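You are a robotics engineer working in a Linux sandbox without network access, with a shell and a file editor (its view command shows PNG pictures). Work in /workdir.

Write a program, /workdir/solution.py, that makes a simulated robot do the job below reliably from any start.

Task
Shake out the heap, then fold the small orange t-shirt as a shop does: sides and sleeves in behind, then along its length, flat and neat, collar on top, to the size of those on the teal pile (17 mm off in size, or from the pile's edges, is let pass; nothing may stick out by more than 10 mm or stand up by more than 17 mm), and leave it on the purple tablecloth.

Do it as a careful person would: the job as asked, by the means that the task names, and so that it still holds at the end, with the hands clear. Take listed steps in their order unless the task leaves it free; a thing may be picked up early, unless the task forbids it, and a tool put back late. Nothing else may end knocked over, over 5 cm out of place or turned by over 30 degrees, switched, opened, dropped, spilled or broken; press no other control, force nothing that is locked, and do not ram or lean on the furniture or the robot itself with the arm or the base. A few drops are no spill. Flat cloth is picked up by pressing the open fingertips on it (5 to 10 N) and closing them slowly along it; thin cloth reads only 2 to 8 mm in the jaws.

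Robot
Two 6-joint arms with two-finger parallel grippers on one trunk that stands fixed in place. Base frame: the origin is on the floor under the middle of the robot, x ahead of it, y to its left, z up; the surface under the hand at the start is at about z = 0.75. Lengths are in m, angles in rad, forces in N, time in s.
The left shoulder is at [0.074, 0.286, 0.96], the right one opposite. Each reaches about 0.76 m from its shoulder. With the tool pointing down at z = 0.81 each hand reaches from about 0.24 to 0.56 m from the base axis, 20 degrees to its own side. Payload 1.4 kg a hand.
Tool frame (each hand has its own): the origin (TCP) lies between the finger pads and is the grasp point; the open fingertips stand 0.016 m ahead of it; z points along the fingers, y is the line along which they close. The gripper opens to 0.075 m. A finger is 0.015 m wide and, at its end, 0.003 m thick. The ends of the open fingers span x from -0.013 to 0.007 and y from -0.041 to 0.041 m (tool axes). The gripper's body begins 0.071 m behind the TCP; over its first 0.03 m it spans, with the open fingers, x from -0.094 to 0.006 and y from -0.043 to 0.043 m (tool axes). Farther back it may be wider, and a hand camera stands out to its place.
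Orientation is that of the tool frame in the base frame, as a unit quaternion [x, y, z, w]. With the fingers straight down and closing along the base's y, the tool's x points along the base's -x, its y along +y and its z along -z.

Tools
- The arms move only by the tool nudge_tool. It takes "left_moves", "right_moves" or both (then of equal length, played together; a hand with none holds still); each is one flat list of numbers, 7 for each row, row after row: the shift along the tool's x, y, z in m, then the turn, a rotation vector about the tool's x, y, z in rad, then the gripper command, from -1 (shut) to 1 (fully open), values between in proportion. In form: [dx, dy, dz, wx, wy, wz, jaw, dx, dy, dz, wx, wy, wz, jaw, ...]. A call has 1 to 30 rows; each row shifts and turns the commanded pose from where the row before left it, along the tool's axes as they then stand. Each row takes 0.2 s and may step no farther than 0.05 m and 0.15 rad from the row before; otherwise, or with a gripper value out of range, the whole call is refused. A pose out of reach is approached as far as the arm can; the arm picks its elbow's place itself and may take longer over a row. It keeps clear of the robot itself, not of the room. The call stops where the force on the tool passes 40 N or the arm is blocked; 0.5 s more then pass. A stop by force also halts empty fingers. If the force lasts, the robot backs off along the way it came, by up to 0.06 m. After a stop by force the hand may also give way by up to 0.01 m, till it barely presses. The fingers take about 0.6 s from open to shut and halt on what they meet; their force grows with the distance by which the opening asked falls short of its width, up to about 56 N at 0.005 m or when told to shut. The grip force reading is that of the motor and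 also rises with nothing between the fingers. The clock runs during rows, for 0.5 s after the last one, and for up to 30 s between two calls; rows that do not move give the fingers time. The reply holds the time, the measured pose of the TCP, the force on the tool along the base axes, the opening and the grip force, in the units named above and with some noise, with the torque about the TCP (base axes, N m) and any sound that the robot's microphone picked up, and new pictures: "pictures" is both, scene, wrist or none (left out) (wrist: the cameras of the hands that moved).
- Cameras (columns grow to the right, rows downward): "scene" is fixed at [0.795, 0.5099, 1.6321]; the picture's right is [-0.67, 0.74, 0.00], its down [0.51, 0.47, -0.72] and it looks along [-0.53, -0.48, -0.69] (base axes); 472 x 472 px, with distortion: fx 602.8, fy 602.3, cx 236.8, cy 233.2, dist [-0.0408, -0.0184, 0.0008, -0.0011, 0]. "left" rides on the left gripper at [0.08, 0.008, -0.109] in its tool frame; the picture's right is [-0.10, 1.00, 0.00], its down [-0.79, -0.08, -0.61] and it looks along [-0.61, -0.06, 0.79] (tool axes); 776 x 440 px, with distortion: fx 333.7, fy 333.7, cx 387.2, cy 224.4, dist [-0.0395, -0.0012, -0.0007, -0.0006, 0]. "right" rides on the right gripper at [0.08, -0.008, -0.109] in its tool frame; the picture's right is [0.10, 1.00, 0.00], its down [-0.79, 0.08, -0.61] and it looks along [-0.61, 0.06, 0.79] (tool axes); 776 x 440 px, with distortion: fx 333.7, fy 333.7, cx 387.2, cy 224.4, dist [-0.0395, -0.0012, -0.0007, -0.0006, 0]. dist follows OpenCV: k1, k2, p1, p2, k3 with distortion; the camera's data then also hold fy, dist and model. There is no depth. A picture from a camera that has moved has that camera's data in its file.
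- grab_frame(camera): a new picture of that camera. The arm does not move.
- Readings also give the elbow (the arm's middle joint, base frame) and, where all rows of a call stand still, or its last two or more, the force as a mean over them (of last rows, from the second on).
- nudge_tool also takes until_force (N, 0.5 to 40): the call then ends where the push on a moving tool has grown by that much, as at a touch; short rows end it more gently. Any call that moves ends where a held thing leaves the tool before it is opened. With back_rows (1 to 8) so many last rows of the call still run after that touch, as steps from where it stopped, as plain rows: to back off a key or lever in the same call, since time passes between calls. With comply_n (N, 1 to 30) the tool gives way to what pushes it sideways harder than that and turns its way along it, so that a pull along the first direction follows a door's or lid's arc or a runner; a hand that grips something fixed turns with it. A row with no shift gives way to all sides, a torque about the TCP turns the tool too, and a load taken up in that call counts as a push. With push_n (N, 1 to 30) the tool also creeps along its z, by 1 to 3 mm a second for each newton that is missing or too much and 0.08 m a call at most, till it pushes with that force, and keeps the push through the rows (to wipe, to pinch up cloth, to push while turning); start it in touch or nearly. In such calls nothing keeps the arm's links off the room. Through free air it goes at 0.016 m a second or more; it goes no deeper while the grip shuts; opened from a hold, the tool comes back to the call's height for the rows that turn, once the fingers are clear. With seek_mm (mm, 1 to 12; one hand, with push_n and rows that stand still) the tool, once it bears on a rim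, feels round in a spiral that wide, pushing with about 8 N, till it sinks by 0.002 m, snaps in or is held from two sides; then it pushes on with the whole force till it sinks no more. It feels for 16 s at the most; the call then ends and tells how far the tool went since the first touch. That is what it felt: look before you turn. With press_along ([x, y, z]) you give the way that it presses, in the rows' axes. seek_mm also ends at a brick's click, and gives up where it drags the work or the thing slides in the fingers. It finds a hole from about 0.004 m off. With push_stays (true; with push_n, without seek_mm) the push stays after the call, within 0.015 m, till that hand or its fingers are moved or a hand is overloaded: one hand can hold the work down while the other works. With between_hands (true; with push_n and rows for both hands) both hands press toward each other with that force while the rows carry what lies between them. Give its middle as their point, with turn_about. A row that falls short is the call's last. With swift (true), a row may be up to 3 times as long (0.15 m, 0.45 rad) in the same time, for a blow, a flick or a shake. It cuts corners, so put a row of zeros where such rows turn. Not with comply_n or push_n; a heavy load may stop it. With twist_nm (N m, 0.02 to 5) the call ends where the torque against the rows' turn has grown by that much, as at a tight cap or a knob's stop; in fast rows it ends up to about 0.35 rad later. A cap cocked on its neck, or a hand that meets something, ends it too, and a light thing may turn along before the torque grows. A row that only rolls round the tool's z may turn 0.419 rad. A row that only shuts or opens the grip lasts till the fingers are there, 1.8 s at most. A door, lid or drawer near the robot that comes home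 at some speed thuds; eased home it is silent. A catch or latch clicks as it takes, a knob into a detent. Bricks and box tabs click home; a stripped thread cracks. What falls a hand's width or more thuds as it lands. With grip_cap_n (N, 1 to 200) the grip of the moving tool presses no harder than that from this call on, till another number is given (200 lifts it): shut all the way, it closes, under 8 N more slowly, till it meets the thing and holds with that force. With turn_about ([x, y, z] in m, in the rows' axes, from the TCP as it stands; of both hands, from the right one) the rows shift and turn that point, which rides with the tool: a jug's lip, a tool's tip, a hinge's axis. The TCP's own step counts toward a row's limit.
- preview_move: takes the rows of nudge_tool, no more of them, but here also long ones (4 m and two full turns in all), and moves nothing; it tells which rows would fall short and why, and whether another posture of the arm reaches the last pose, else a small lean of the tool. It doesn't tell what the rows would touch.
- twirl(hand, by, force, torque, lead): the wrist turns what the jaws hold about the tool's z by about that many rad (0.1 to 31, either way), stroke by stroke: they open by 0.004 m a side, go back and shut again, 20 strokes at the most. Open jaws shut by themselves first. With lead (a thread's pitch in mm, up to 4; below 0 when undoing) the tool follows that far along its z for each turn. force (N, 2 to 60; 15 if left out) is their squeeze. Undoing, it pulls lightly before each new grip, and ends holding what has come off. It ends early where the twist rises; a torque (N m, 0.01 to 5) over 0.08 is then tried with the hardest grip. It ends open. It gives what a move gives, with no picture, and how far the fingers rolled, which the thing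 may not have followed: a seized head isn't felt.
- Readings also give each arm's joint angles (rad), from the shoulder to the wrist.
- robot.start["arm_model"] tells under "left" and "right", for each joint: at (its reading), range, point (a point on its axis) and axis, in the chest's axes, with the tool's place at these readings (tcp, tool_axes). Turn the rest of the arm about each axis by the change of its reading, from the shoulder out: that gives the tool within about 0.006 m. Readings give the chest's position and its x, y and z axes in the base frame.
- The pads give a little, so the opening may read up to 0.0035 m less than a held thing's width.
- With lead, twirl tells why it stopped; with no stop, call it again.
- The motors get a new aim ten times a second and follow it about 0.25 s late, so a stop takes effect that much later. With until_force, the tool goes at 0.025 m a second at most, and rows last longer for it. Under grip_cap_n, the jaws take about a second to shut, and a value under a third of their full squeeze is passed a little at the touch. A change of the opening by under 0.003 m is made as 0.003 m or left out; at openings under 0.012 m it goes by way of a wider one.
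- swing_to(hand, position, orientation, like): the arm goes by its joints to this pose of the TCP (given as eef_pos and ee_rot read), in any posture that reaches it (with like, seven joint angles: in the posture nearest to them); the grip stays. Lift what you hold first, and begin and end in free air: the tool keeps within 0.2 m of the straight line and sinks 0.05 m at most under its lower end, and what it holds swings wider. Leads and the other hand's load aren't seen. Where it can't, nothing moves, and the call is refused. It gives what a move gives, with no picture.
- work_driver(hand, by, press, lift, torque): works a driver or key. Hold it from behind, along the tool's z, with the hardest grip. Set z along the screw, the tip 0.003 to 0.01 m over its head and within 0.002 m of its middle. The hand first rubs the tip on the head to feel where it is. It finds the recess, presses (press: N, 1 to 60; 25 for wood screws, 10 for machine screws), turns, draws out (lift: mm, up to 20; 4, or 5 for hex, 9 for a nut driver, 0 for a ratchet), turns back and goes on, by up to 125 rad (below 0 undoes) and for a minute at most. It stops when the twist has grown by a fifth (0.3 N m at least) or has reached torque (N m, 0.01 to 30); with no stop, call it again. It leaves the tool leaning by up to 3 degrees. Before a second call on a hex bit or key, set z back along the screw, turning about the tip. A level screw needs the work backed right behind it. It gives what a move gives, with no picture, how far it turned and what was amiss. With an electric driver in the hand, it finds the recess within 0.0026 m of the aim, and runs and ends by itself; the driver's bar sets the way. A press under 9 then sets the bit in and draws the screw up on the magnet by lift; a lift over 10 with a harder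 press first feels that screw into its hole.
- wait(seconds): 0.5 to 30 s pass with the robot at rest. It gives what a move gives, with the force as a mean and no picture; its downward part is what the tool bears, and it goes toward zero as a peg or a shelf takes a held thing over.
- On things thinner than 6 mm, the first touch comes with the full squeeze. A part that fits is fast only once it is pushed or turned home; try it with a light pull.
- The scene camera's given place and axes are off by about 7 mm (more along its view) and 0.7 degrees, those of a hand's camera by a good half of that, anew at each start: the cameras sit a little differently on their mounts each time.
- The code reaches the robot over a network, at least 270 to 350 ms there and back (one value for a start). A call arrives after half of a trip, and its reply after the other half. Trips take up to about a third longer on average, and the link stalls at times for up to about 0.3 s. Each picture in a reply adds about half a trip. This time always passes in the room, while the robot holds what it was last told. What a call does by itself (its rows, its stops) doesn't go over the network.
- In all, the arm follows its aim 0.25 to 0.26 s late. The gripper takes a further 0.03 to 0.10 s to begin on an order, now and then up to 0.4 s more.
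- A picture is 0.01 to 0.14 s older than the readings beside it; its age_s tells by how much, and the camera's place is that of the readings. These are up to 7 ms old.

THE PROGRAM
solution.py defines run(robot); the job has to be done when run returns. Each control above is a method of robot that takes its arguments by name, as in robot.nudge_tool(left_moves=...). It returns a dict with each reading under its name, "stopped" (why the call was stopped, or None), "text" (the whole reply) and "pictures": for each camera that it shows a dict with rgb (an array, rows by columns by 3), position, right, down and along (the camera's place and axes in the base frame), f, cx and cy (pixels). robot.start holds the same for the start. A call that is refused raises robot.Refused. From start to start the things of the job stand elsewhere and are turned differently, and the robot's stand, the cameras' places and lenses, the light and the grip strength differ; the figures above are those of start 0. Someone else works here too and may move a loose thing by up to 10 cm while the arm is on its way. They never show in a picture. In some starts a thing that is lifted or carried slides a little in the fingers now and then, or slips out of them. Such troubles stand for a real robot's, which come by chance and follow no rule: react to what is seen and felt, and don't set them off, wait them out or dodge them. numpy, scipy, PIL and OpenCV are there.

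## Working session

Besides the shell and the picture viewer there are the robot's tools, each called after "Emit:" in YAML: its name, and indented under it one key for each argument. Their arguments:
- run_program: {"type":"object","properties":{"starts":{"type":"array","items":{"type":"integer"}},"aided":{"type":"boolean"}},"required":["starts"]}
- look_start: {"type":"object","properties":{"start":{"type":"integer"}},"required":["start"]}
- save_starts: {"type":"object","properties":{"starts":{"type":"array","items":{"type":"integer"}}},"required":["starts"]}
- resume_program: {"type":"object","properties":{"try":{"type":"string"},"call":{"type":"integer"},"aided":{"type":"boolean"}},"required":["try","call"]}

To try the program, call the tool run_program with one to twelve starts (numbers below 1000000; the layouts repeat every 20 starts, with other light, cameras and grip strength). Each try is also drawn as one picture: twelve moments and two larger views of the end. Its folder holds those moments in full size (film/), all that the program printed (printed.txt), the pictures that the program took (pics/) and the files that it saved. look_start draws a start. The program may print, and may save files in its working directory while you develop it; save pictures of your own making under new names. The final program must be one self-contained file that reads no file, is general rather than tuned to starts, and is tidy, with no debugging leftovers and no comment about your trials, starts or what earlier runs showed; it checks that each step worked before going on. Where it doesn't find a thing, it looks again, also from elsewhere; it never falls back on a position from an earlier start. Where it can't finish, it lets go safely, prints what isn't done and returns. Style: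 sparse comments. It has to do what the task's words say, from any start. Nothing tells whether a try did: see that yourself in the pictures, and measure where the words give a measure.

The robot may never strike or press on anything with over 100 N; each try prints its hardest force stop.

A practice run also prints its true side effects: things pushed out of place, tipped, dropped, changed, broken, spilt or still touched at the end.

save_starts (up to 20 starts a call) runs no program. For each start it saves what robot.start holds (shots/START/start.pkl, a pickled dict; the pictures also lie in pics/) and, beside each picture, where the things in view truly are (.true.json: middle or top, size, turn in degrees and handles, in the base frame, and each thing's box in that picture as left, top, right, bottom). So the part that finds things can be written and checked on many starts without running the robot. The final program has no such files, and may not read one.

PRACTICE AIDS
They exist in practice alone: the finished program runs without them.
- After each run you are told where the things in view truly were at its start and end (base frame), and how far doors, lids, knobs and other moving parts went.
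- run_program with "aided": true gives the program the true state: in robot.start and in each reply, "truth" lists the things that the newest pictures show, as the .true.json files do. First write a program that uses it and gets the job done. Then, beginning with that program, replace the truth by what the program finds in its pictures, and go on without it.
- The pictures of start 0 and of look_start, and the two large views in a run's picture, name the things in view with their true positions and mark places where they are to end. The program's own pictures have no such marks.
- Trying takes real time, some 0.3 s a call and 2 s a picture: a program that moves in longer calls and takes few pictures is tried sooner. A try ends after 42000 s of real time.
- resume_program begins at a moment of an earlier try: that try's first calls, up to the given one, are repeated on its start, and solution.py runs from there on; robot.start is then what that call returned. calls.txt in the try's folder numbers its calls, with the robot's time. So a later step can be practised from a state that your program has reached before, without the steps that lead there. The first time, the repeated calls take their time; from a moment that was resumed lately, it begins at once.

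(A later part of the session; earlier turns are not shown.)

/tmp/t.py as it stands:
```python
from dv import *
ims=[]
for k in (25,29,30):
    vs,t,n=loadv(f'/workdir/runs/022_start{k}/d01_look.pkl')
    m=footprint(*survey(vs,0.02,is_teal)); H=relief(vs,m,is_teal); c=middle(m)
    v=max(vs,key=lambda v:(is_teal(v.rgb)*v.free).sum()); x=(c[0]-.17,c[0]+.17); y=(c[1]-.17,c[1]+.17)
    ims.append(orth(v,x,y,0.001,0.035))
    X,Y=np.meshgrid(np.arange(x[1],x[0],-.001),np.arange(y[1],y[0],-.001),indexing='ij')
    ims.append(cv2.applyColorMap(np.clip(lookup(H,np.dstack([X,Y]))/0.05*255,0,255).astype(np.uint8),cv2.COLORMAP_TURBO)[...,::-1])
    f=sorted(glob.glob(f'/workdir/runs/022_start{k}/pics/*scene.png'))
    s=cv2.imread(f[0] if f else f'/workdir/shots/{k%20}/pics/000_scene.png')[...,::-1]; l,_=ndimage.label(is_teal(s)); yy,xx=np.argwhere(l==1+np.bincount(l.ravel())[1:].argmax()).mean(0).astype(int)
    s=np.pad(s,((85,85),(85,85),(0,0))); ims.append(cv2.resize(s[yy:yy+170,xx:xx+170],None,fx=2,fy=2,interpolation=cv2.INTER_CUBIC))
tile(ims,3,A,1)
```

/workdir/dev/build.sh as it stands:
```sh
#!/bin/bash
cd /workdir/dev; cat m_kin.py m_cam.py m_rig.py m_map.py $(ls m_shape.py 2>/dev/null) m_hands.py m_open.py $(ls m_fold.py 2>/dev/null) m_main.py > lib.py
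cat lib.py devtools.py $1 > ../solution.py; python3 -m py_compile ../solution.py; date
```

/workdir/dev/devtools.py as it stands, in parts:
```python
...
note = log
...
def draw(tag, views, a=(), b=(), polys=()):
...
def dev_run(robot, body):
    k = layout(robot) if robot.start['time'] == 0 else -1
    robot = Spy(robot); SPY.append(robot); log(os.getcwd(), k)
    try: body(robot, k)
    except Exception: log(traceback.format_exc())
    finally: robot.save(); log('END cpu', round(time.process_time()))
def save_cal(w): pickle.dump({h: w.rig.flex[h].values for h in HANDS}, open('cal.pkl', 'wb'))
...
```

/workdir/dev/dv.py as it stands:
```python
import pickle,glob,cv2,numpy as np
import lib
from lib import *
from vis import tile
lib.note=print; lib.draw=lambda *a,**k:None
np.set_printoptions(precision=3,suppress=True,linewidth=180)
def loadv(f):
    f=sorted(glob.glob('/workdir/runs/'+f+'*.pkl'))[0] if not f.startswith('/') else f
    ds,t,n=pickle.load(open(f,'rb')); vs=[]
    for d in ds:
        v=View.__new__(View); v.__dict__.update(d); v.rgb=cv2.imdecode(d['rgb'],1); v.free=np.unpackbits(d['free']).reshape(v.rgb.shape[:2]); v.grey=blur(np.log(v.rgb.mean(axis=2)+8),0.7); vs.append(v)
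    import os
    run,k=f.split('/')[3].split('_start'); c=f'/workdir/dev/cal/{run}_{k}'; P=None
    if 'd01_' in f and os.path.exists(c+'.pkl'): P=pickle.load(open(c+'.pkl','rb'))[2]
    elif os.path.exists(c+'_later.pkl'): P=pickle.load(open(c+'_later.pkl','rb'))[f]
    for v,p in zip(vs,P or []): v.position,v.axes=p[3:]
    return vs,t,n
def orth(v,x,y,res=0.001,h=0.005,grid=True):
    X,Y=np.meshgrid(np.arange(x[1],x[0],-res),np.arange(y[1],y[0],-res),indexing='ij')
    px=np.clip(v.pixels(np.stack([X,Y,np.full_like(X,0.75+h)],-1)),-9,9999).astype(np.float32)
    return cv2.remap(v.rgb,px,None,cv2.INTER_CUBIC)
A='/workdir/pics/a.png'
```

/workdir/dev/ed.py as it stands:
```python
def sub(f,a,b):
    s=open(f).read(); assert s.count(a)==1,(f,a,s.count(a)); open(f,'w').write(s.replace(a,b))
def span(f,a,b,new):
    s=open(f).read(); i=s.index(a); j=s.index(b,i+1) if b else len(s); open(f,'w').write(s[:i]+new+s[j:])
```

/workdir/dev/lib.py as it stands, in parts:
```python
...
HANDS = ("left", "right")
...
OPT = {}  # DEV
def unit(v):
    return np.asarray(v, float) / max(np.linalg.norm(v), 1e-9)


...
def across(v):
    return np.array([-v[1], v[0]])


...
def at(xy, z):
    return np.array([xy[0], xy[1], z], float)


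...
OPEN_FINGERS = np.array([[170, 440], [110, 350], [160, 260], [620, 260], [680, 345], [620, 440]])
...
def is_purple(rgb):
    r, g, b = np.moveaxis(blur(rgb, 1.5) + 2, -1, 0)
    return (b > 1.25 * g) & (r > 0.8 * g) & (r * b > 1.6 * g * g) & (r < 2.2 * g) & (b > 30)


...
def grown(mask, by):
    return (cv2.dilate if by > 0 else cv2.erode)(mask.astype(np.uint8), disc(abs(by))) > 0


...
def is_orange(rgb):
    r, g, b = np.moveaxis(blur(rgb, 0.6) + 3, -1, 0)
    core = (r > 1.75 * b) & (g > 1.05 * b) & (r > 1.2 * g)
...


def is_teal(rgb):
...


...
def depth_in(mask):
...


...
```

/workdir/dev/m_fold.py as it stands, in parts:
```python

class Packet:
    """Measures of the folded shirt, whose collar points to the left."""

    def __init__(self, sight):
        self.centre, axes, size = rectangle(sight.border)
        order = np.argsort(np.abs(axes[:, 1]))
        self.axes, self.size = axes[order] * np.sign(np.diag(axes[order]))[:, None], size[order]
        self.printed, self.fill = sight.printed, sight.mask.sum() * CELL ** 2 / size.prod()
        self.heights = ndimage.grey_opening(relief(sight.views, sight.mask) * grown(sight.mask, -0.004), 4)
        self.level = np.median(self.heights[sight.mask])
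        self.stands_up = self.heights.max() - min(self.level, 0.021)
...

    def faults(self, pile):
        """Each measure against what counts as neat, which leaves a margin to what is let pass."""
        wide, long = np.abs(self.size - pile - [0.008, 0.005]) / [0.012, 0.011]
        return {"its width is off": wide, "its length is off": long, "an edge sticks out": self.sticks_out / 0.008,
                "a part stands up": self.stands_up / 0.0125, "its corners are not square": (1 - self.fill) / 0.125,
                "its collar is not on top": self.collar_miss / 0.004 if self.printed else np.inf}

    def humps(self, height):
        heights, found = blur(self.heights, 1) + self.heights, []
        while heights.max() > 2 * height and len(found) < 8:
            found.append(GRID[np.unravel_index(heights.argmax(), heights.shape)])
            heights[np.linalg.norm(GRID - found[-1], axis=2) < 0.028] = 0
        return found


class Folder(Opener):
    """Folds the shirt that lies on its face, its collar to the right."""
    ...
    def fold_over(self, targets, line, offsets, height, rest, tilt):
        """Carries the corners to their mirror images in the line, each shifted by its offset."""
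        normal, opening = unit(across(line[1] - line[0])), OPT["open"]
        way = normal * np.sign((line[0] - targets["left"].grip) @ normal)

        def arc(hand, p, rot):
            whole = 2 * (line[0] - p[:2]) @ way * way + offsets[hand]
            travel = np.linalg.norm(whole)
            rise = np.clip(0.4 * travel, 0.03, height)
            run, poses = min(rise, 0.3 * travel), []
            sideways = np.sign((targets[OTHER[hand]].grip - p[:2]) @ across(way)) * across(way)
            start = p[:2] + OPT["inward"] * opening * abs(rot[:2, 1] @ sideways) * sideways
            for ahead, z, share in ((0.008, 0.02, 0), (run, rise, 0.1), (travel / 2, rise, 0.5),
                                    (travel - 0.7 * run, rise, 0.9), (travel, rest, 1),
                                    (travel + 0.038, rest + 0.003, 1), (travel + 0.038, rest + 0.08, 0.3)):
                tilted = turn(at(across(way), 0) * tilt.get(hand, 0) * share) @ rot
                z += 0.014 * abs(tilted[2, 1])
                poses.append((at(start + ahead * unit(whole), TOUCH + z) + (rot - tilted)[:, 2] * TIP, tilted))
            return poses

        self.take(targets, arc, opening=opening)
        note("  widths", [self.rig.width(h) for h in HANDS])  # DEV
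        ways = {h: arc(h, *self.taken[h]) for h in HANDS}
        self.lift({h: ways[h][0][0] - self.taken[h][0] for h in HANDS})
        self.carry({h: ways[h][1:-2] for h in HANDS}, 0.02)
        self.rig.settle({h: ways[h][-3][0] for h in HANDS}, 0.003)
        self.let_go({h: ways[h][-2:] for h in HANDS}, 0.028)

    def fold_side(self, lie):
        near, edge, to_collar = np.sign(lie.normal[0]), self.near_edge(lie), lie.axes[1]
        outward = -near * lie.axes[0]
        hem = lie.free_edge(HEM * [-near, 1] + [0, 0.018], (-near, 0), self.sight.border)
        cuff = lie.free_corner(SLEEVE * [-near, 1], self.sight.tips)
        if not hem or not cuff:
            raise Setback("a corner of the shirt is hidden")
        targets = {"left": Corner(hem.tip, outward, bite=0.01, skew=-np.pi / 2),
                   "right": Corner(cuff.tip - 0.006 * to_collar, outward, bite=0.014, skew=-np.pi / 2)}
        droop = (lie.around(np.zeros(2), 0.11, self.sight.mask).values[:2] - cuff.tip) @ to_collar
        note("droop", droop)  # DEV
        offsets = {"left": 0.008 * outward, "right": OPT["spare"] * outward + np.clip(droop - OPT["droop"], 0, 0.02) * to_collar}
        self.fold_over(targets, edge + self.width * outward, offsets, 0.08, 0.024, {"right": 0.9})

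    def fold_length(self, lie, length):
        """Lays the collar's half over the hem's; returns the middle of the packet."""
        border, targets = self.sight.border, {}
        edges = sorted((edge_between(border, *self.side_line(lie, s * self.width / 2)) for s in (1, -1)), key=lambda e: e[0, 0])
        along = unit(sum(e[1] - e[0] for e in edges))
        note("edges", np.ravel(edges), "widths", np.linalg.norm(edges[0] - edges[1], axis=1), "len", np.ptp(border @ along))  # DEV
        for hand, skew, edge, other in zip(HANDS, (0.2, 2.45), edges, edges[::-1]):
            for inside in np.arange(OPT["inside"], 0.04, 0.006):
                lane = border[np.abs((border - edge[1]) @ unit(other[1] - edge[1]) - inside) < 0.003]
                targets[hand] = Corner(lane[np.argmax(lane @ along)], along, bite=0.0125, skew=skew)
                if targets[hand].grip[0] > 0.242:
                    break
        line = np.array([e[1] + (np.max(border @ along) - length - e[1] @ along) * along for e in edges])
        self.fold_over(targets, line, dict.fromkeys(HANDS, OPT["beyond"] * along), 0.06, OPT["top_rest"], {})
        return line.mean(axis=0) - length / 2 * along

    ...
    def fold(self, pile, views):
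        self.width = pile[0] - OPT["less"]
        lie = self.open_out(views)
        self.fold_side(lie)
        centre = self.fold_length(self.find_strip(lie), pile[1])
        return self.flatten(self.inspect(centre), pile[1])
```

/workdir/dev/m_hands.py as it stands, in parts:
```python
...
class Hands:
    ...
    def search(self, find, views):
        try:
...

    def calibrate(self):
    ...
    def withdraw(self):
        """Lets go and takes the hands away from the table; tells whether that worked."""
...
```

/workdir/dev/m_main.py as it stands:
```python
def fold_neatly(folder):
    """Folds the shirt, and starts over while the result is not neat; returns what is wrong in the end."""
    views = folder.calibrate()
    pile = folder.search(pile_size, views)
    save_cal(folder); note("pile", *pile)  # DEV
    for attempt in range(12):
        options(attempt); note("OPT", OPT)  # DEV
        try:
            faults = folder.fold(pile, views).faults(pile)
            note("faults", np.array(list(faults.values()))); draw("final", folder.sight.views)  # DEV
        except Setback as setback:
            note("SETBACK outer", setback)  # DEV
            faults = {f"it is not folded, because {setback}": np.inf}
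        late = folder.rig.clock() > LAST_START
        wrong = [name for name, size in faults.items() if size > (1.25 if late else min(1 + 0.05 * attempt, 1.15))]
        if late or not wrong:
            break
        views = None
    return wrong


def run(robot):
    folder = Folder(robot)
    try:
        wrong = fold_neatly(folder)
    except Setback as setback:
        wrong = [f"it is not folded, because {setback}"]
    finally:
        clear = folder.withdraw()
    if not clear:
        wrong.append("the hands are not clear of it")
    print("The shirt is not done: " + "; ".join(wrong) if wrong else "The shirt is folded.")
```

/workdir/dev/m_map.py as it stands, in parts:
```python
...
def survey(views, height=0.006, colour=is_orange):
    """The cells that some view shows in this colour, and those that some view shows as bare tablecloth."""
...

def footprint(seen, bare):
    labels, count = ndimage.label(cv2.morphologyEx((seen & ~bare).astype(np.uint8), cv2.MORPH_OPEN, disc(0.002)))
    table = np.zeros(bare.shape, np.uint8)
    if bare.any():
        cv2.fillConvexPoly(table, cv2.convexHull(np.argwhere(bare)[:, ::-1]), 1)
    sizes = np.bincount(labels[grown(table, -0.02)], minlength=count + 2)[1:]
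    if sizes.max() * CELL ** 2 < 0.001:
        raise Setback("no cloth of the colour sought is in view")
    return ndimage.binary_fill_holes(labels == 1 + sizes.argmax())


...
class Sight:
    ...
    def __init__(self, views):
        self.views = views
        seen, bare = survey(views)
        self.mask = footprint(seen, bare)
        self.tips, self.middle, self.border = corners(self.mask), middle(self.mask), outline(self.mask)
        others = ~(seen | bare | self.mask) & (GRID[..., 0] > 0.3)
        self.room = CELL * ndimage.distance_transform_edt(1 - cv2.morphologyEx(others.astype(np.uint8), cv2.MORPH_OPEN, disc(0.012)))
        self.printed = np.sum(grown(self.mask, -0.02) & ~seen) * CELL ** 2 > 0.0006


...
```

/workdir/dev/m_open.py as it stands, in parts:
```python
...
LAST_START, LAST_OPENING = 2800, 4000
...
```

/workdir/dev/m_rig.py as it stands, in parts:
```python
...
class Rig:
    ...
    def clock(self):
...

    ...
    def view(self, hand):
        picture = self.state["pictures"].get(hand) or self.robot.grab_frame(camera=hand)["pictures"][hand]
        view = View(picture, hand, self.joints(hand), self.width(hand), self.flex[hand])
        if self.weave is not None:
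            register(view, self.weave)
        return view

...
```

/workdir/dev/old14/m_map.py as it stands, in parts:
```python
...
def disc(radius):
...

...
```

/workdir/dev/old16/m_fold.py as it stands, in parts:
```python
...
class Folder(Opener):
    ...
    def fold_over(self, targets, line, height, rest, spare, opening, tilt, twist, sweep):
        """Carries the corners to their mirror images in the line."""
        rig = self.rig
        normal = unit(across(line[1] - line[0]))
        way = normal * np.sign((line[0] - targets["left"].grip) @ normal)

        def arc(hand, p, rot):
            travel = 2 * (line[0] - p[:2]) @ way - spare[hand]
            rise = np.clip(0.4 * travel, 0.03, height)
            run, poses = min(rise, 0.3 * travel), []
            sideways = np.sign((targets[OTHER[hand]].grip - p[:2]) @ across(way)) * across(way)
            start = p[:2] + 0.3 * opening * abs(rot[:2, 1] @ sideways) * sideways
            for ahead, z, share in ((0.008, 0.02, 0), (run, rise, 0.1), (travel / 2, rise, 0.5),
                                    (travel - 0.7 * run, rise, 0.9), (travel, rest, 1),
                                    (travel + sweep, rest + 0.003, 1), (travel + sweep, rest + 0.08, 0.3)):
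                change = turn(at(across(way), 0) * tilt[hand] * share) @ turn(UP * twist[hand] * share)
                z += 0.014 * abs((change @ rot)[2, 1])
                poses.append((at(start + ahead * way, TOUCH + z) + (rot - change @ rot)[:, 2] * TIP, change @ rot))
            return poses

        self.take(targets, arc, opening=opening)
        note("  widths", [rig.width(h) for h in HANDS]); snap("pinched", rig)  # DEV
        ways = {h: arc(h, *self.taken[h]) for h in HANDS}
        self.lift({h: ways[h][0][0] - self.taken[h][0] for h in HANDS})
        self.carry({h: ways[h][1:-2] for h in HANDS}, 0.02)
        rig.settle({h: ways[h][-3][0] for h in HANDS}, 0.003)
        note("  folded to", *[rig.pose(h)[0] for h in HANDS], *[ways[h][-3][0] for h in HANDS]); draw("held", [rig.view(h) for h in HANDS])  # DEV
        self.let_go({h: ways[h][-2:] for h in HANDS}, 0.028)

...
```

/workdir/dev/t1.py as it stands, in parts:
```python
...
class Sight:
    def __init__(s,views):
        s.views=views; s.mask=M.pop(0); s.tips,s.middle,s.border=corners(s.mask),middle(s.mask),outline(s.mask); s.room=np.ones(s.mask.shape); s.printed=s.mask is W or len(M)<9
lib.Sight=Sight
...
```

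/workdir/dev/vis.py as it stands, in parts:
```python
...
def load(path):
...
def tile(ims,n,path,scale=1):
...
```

View /workdir/pics/a.png

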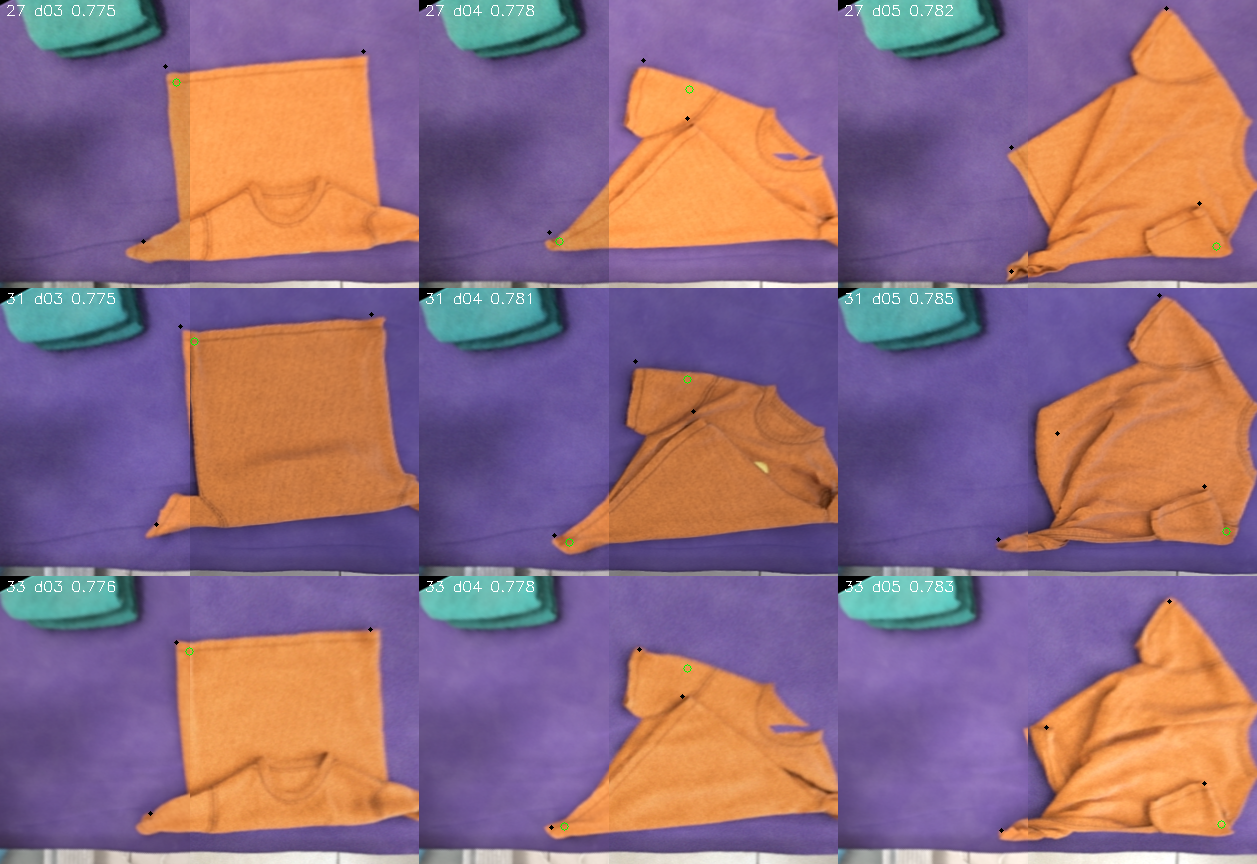

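```bash
cd /workdir/dev; cp /tmp/t.py t_teal2.py; python3 t_teal2.py
```

```text
(no output)
```

View /workdir/pics/a.png

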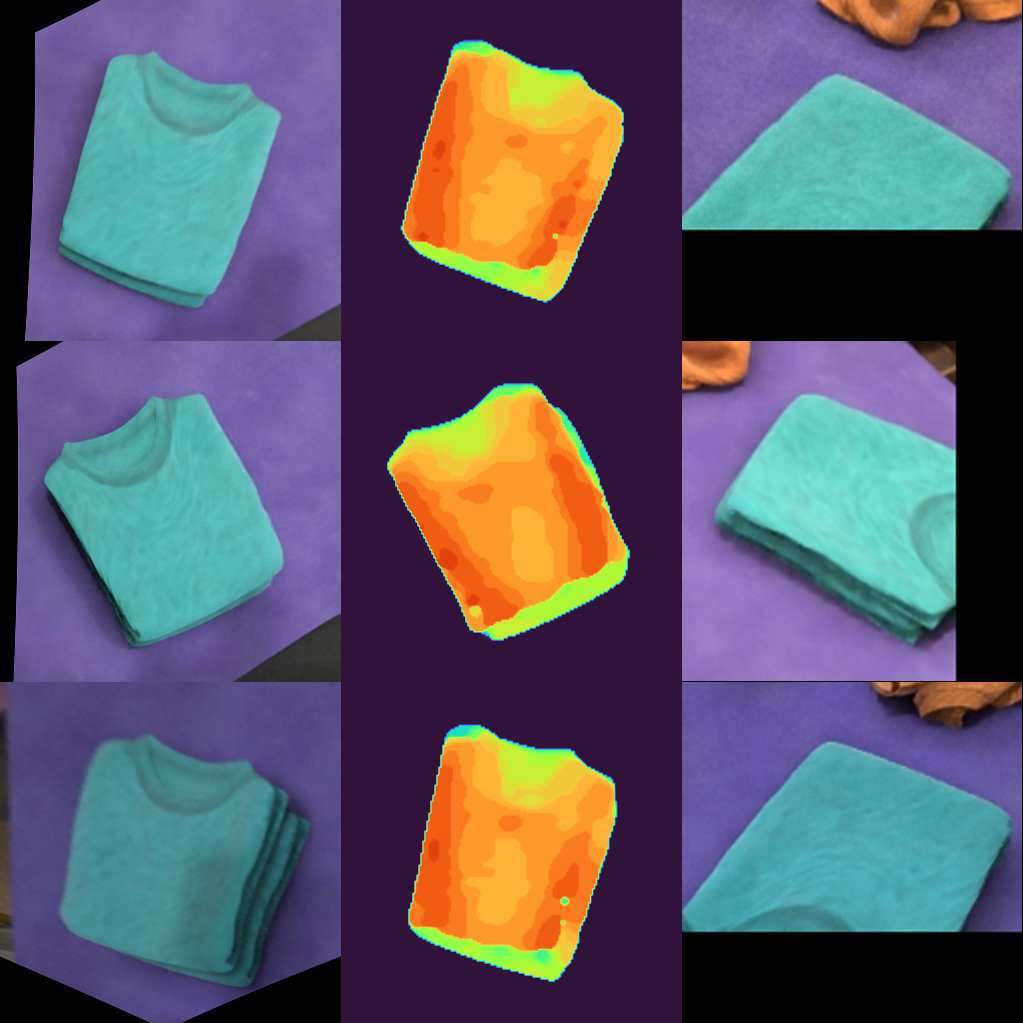

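```bash
cd /workdir/dev; mkdir -p old22; cp m_*.py old22/; cat > e_tmp.py <<'EOF'
from ed import *
span('m_map.py','def footprint(','    if sizes.max()','''def hull(mask):
    canvas = np.zeros(mask.shape, np.uint8)
    if mask.any():
        cv2.fillConvexPoly(canvas, cv2.convexHull(np.argwhere(mask)[:, ::-1]), 1)
    return canvas > 0


def opened(mask, radius):
    return cv2.morphologyEx(mask.astype(np.uint8), cv2.MORPH_OPEN, disc(radius)) > 0


def footprint(seen, bare):
    labels, count = ndimage.label(opened(seen & ~bare, 0.002))
    sizes = np.bincount(labels[grown(hull(bare), -0.02)], minlength=count + 2)[1:]
''')
sub('m_map.py','1 - cv2.morphologyEx(others.astype(np.uint8), cv2.MORPH_OPEN, disc(0.012)))','~opened(others, 0.012))\n        self.off_cloth = np.mean(~hull(bare)[self.mask])')
span('m_fold.py','    def faults(','    def humps(','''    def faults(self, pile, slack):
        """What is wrong with it; the limits go from neat (slack 0) to what is just let pass (slack 1)."""
        wide, long = np.abs(self.size - BULGE - pile)
        checks = [("its width is off", wide, 0.01, 0.017),
                  ("its length is off", long, 0.008, 0.017),
                  ("an edge sticks out", self.sticks_out, 0.0075, 0.01),
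                  ("a part stands up", self.stands_up, 0.0125, 0.017),
                  ("its corners are not square", 1 - self.fill, 0.13, 0.16),
                  ("its collar is not flat on top", self.collar_miss if self.printed else 1, 0.004, 0.006),
                  ("it is not wholly on the tablecloth", self.off_cloth, 0.005, 0.02)]
        note("faults", np.array([c[1] / c[2] for c in checks]))  # DEV
        return [fault for fault, value, neat, limit in checks if value > neat + slack * (limit - neat)]

''')
sub('m_fold.py','''

class Packet:''','''

# By this much the outline of the thick, soft packet looks larger than that of a shirt on the pile.
BULGE = np.array([0.008, 0.003])


class Packet:''')
sub('m_fold.py','''        normal, opening = unit(across(line[1] - line[0])), OPT["open"]
''','''        normal = unit(across(line[1] - line[0]))
''')
span('m_fold.py','            sideways = np.sign(','            for ahead, z, share','')
sub('m_fold.py','at(start + ahead','at(p[:2] + ahead')
sub('m_fold.py','opening=opening)','opening=0.029)')
sub('m_fold.py','{"left": 0.008 * outward,','{"left": 0.006 * outward,')
sub('m_fold.py','OPT["droop"]','0.089')
sub('m_fold.py','OPT["inside"]','0.01')
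sub('m_fold.py','OPT["top_rest"]','0.038')
sub('m_fold.py','OPT["less"]','0.006')
span('m_main.py','    for attempt in','def run(','''    for _ in range(12):
        options(_); note("OPT", OPT)  # DEV
        try:
            packet = folder.fold(pile, views)
            draw("final", folder.sight.views)  # DEV
            spent = folder.rig.clock() / LAST_START
            wrong = packet.faults(pile, 1 if spent > 1 else 0.7 * spent ** 2)
        except Setback as setback:
            note("SETBACK outer", setback)  # DEV
            wrong = [f"it is not folded, because {setback}"]
        if not wrong or folder.rig.clock() > LAST_START:
            break
        views = None
    return wrong


''')
EOF
python3 e_tmp.py
cat > e15.py <<'EOF'
LAST_OPENING = 1000
K=[0]
def options(attempt=0):
    i=[2,3,4,6,14,16,17,18,19,5,7,9,K[0]].index(K[0])+attempt
    OPT.update(spare=[0.016,0.021][i%2], beyond=0.043)
def body(robot,k):
    K[0]=k; w=Folder(robot); v=w.calibrate(); save_cal(w); pile=w.search(pile_size,v); note('pile',*pile)
    for attempt in range(2):
        options(attempt); note('OPT',OPT)
        try: w.fold(pile,v).faults(pile,0); draw('final',w.sight.views)
        except Setback as e: note('SETBACK outer',e)
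        v=None
        if w.rig.clock()>680: break
    note('clear',w.withdraw())
def run(robot): dev_run(robot,body)
EOF
./build.sh e15.py; sed -i 's/s.room=np.ones/s.off_cloth=0; s.room=np.ones/' t1.py; E=e15.py python3 t1.py 4 "" 2>&1 | grep -E 'faults|Error|REACH|MOUNT|gap' | cut -c1-160
cat > t_f.py <<'EOF'
from dv import *
import sys
for f in sorted(glob.glob(f'/workdir/runs/{sys.argv[1]}_start*/d*_final.pkl')):
    S=Sight(loadv(f)[0]); b=survey(S.views)[1]; print(f.split('start')[1][:6],round(S.off_cloth,4),'margin %.3f'%depth_in(hull(b))[S.mask].min(),end=' | ')
EOF
python3 t_f.py 022
```

```text
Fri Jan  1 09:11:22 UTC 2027
  File "/workdir/dev/lib.py", line 1195, in faults
AttributeError: 'Packet' object has no attribute 'off_cloth'
20/d12 0.0 margin 0.059 | 20/d28 0.0 margin 0.050 | 21/d13 0.0 margin 0.029 | 22/d11 0.0 margin 0.035 | 22/d26 0.0 margin 0.041 | 25/d16 0.0 margin 0.029 | 27/d15 0.0 margin 0.055 | 28/d14 0.0 margin 0.025 | 28/d32 0.0 margin 0.015 | 29/d28 0.0 margin 0.035 | 30/d13 0.0 margin 0.036 | 31/d20 0.0 margin 0.039 | 32/d20 0.0 margin 0.033 | 33/d15 0.0 margin 0.041 | 35/d12 0.0 margin 0.043 | 
```

Emit:
save_starts:
  starts: [100,101,102,103,104,105,106,107,108,109,110,111,112,113,114,115,116,117,118,119]

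```text
shots/100: start.pkl, pics/000_scene.true.json, pics/000_right.true.json, pics/000_left.true.json
shots/101: start.pkl, pics/000_scene.true.json, pics/000_right.true.json, pics/000_left.true.json
shots/102: start.pkl, pics/000_scene.true.json, pics/000_right.true.json, pics/000_left.true.json
shots/103: start.pkl, pics/000_scene.true.json, pics/000_right.true.json, pics/000_left.true.json
shots/104: start.pkl, pics/000_scene.true.json, pics/000_right.true.json, pics/000_left.true.json
shots/105: start.pkl, pics/000_scene.true.json, pics/000_right.true.json, pics/000_left.true.json
shots/106: start.pkl, pics/000_scene.true.json, pics/000_right.true.json, pics/000_left.true.json
shots/107: start.pkl, pics/000_scene.true.json, pics/000_right.true.json, pics/000_left.true.json
shots/108: start.pkl, pics/000_scene.true.json, pics/000_right.true.json, pics/000_left.true.json
shots/109: start.pkl, pics/000_scene.true.json, pics/000_right.true.json, pics/000_left.true.json
shots/110: start.pkl, pics/000_scene.true.json, pics/000_right.true.json, pics/000_left.true.json
shots/111: start.pkl, pics/000_scene.true.json, pics/000_right.true.json, pics/000_left.true.json
shots/112: start.pkl, pics/000_scene.true.json, pics/000_right.true.json, pics/000_left.true.json
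shots/113: start.pkl, pics/000_scene.true.json, pics/000_right.true.json, pics/000_left.true.json
shots/114: start.pkl, pics/000_scene.true.json, pics/000_right.true.json, pics/000_left.true.json
shots/115: start.pkl, pics/000_scene.true.json, pics/000_right.true.json, pics/000_left.true.json
shots/116: start.pkl, pics/000_scene.true.json, pics/000_right.true.json, pics/000_left.true.json
shots/117: start.pkl, pics/000_scene.true.json, pics/000_right.true.json, pics/000_left.true.json
shots/118: start.pkl, pics/000_scene.true.json, pics/000_right.true.json, pics/000_left.true.json
shots/119: start.pkl, pics/000_scene.true.json, pics/000_right.true.json, pics/000_left.true.json
```

Emit:
save_starts:
  starts: [120,121,122,123,124,125,126,127,128,129,130,131,132,133,134,135,136,137,138,139]

```text
shots/120: start.pkl, pics/000_scene.true.json, pics/000_right.true.json, pics/000_left.true.json
shots/121: start.pkl, pics/000_scene.true.json, pics/000_right.true.json, pics/000_left.true.json
shots/122: start.pkl, pics/000_scene.true.json, pics/000_right.true.json, pics/000_left.true.json
shots/123: start.pkl, pics/000_scene.true.json, pics/000_right.true.json, pics/000_left.true.json
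shots/124: start.pkl, pics/000_scene.true.json, pics/000_right.true.json, pics/000_left.true.json
shots/125: start.pkl, pics/000_scene.true.json, pics/000_right.true.json, pics/000_left.true.json
shots/126: start.pkl, pics/000_scene.true.json, pics/000_right.true.json, pics/000_left.true.json
shots/127: start.pkl, pics/000_scene.true.json, pics/000_right.true.json, pics/000_left.true.json
shots/128: start.pkl, pics/000_scene.true.json, pics/000_right.true.json, pics/000_left.true.json
shots/129: start.pkl, pics/000_scene.true.json, pics/000_right.true.json, pics/000_left.true.json
shots/130: start.pkl, pics/000_scene.true.json, pics/000_right.true.json, pics/000_left.true.json
shots/131: start.pkl, pics/000_scene.true.json, pics/000_right.true.json, pics/000_left.true.json
shots/132: start.pkl, pics/000_scene.true.json, pics/000_right.true.json, pics/000_left.true.json
shots/133: start.pkl, pics/000_scene.true.json, pics/000_right.true.json, pics/000_left.true.json
shots/134: start.pkl, pics/000_scene.true.json, pics/000_right.true.json, pics/000_left.true.json
shots/135: start.pkl, pics/000_scene.true.json, pics/000_right.true.json, pics/000_left.true.json
shots/136: start.pkl, pics/000_scene.true.json, pics/000_right.true.json, pics/000_left.true.json
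shots/137: start.pkl, pics/000_scene.true.json, pics/000_right.true.json, pics/000_left.true.json
shots/138: start.pkl, pics/000_scene.true.json, pics/000_right.true.json, pics/000_left.true.json
shots/139: start.pkl, pics/000_scene.true.json, pics/000_right.true.json, pics/000_left.true.json
```

Emit:
save_starts:
  starts: [140,141,142,143,144,145,146,147,148,149,150,151,152,153,154,155,156,157,158,159]

```text
shots/140: start.pkl, pics/000_scene.true.json, pics/000_right.true.json, pics/000_left.true.json
shots/141: start.pkl, pics/000_scene.true.json, pics/000_right.true.json, pics/000_left.true.json
shots/142: start.pkl, pics/000_scene.true.json, pics/000_right.true.json, pics/000_left.true.json
shots/143: start.pkl, pics/000_scene.true.json, pics/000_right.true.json, pics/000_left.true.json
shots/144: start.pkl, pics/000_scene.true.json, pics/000_right.true.json, pics/000_left.true.json
shots/145: start.pkl, pics/000_scene.true.json, pics/000_right.true.json, pics/000_left.true.json
shots/146: start.pkl, pics/000_scene.true.json, pics/000_right.true.json, pics/000_left.true.json
shots/147: start.pkl, pics/000_scene.true.json, pics/000_right.true.json, pics/000_left.true.json
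shots/148: start.pkl, pics/000_scene.true.json, pics/000_right.true.json, pics/000_left.true.json
shots/149: start.pkl, pics/000_scene.true.json, pics/000_right.true.json, pics/000_left.true.json
shots/150: start.pkl, pics/000_scene.true.json, pics/000_right.true.json, pics/000_left.true.json
shots/151: start.pkl, pics/000_scene.true.json, pics/000_right.true.json, pics/000_left.true.json
shots/152: start.pkl, pics/000_scene.true.json, pics/000_right.true.json, pics/000_left.true.json
shots/153: start.pkl, pics/000_scene.true.json, pics/000_right.true.json, pics/000_left.true.json
shots/154: start.pkl, pics/000_scene.true.json, pics/000_right.true.json, pics/000_left.true.json
shots/155: start.pkl, pics/000_scene.true.json, pics/000_right.true.json, pics/000_left.true.json
shots/156: start.pkl, pics/000_scene.true.json, pics/000_right.true.json, pics/000_left.true.json
shots/157: start.pkl, pics/000_scene.true.json, pics/000_right.true.json, pics/000_left.true.json
shots/158: start.pkl, pics/000_scene.true.json, pics/000_right.true.json, pics/000_left.true.json
shots/159: start.pkl, pics/000_scene.true.json, pics/000_right.true.json, pics/000_left.true.json
```

```bash
cd /workdir/dev; sed -i 's/^        self.printed, self.fill = sight.printed, \(.*\)$/        self.printed, self.off_cloth = sight.printed, sight.off_cloth\n        self.fill = \1/' m_fold.py; ./build.sh e15.py
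cat > t_c.py <<'EOF'
from dv import *
R=[]
for k in list(range(20))+list(range(100,160)):
    s=pickle.load(open(f'/workdir/shots/{k}/start.pkl','rb'))
    for h in HANDS:
        rgb=np.asarray(s['pictures'][h]['rgb'],np.uint8); free=cv2.fillPoly(np.ones(rgb.shape[:2],np.uint8),[OPEN_FINGERS],0)>0
        o,p,t=is_orange(rgb),is_purple(rgb),is_teal(rgb); roi=free.copy(); roi[255:]=0
        un=roi&~(cv2.dilate(p.astype(np.uint8),np.ones((7,7)))>0)&~o&~t
        P=np.median(rgb[roi&~o&~t],0)+2.; O=np.median(rgb[o&free],0)+3. if (o&free).sum()>500 else np.full(3,np.nan); T=np.median(rgb[t&roi],0)+3. if (t&roi).sum()>300 else np.full(3,np.nan)
        R.append((un.sum()/roi.sum(),k,h,P[2]/P[1],P[0]/P[1],P[0]*P[2]/P[1]**2,P[2],O[0]/O[2],O[1]/O[2],O[0]/O[1],O[0],T[1]/T[0],T[2]/T[0],T[1]/T[2],rgb,un))
V=np.array([r[3:14] for r in R]); print('P b/g r/g rb/gg b | O r/b g/b r/g r | T g/r b/r g/b'); print(np.nanpercentile(V,[0,2,50,98,100],axis=0))
R.sort(key=lambda r:-r[0]); print([(round(r[0],3),r[1],r[2]) for r in R[:10]])
pick=R[:3]+[f(R,key=lambda r:np.nan_to_num(r[i],nan=np.nanmedian(V[:,i-3]))) for i,f in ((3,min),(4,min),(6,min),(7,min),(8,min),(10,max))]
ims=[]
for r in pick:
    im=r[-2].copy(); im[r[-1]]=(0,255,0); cv2.putText(im,f'{r[1]} {r[2]}',(5,30),0,1,(255,255,255),2); ims.append(cv2.resize(im,None,fx=.5,fy=.5))
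tile(ims,3,A,1)
EOF
python3 t_c.py
```

```text
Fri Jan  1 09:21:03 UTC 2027
P b/g r/g rb/gg b | O r/b g/b r/g r | T g/r b/r g/b
[[  1.596   1.062   1.929 103.      2.048   1.435   1.421 106.      1.836   1.869   0.921]
 [  1.603   1.108   1.96  111.      2.175   1.5     1.454 117.18    1.846   1.874   0.923]
 [  1.713   1.232   2.105 142.      2.682   1.656   1.622 171.5     1.975   1.991   0.988]
 [  1.862   1.324   2.228 179.64    3.114   1.795   1.769 216.92    2.031   2.132   1.024]
 [  1.875   1.333   2.273 191.      3.232   1.844   1.819 230.      2.037   2.136   1.025]]
[(np.float64(0.252), 10, 'left'), (np.float64(0.248), 105, 'left'), (np.float64(0.24), 110, 'left'), (np.float64(0.24), 15, 'left'), (np.float64(0.238), 134, 'left'), (np.float64(0.236), 111, 'left'), (np.float64(0.226), 132, 'left'), (np.float64(0.22), 107, 'left'), (np.float64(0.215), 16, 'left'), (np.float64(0.211), 158, 'left')]
```

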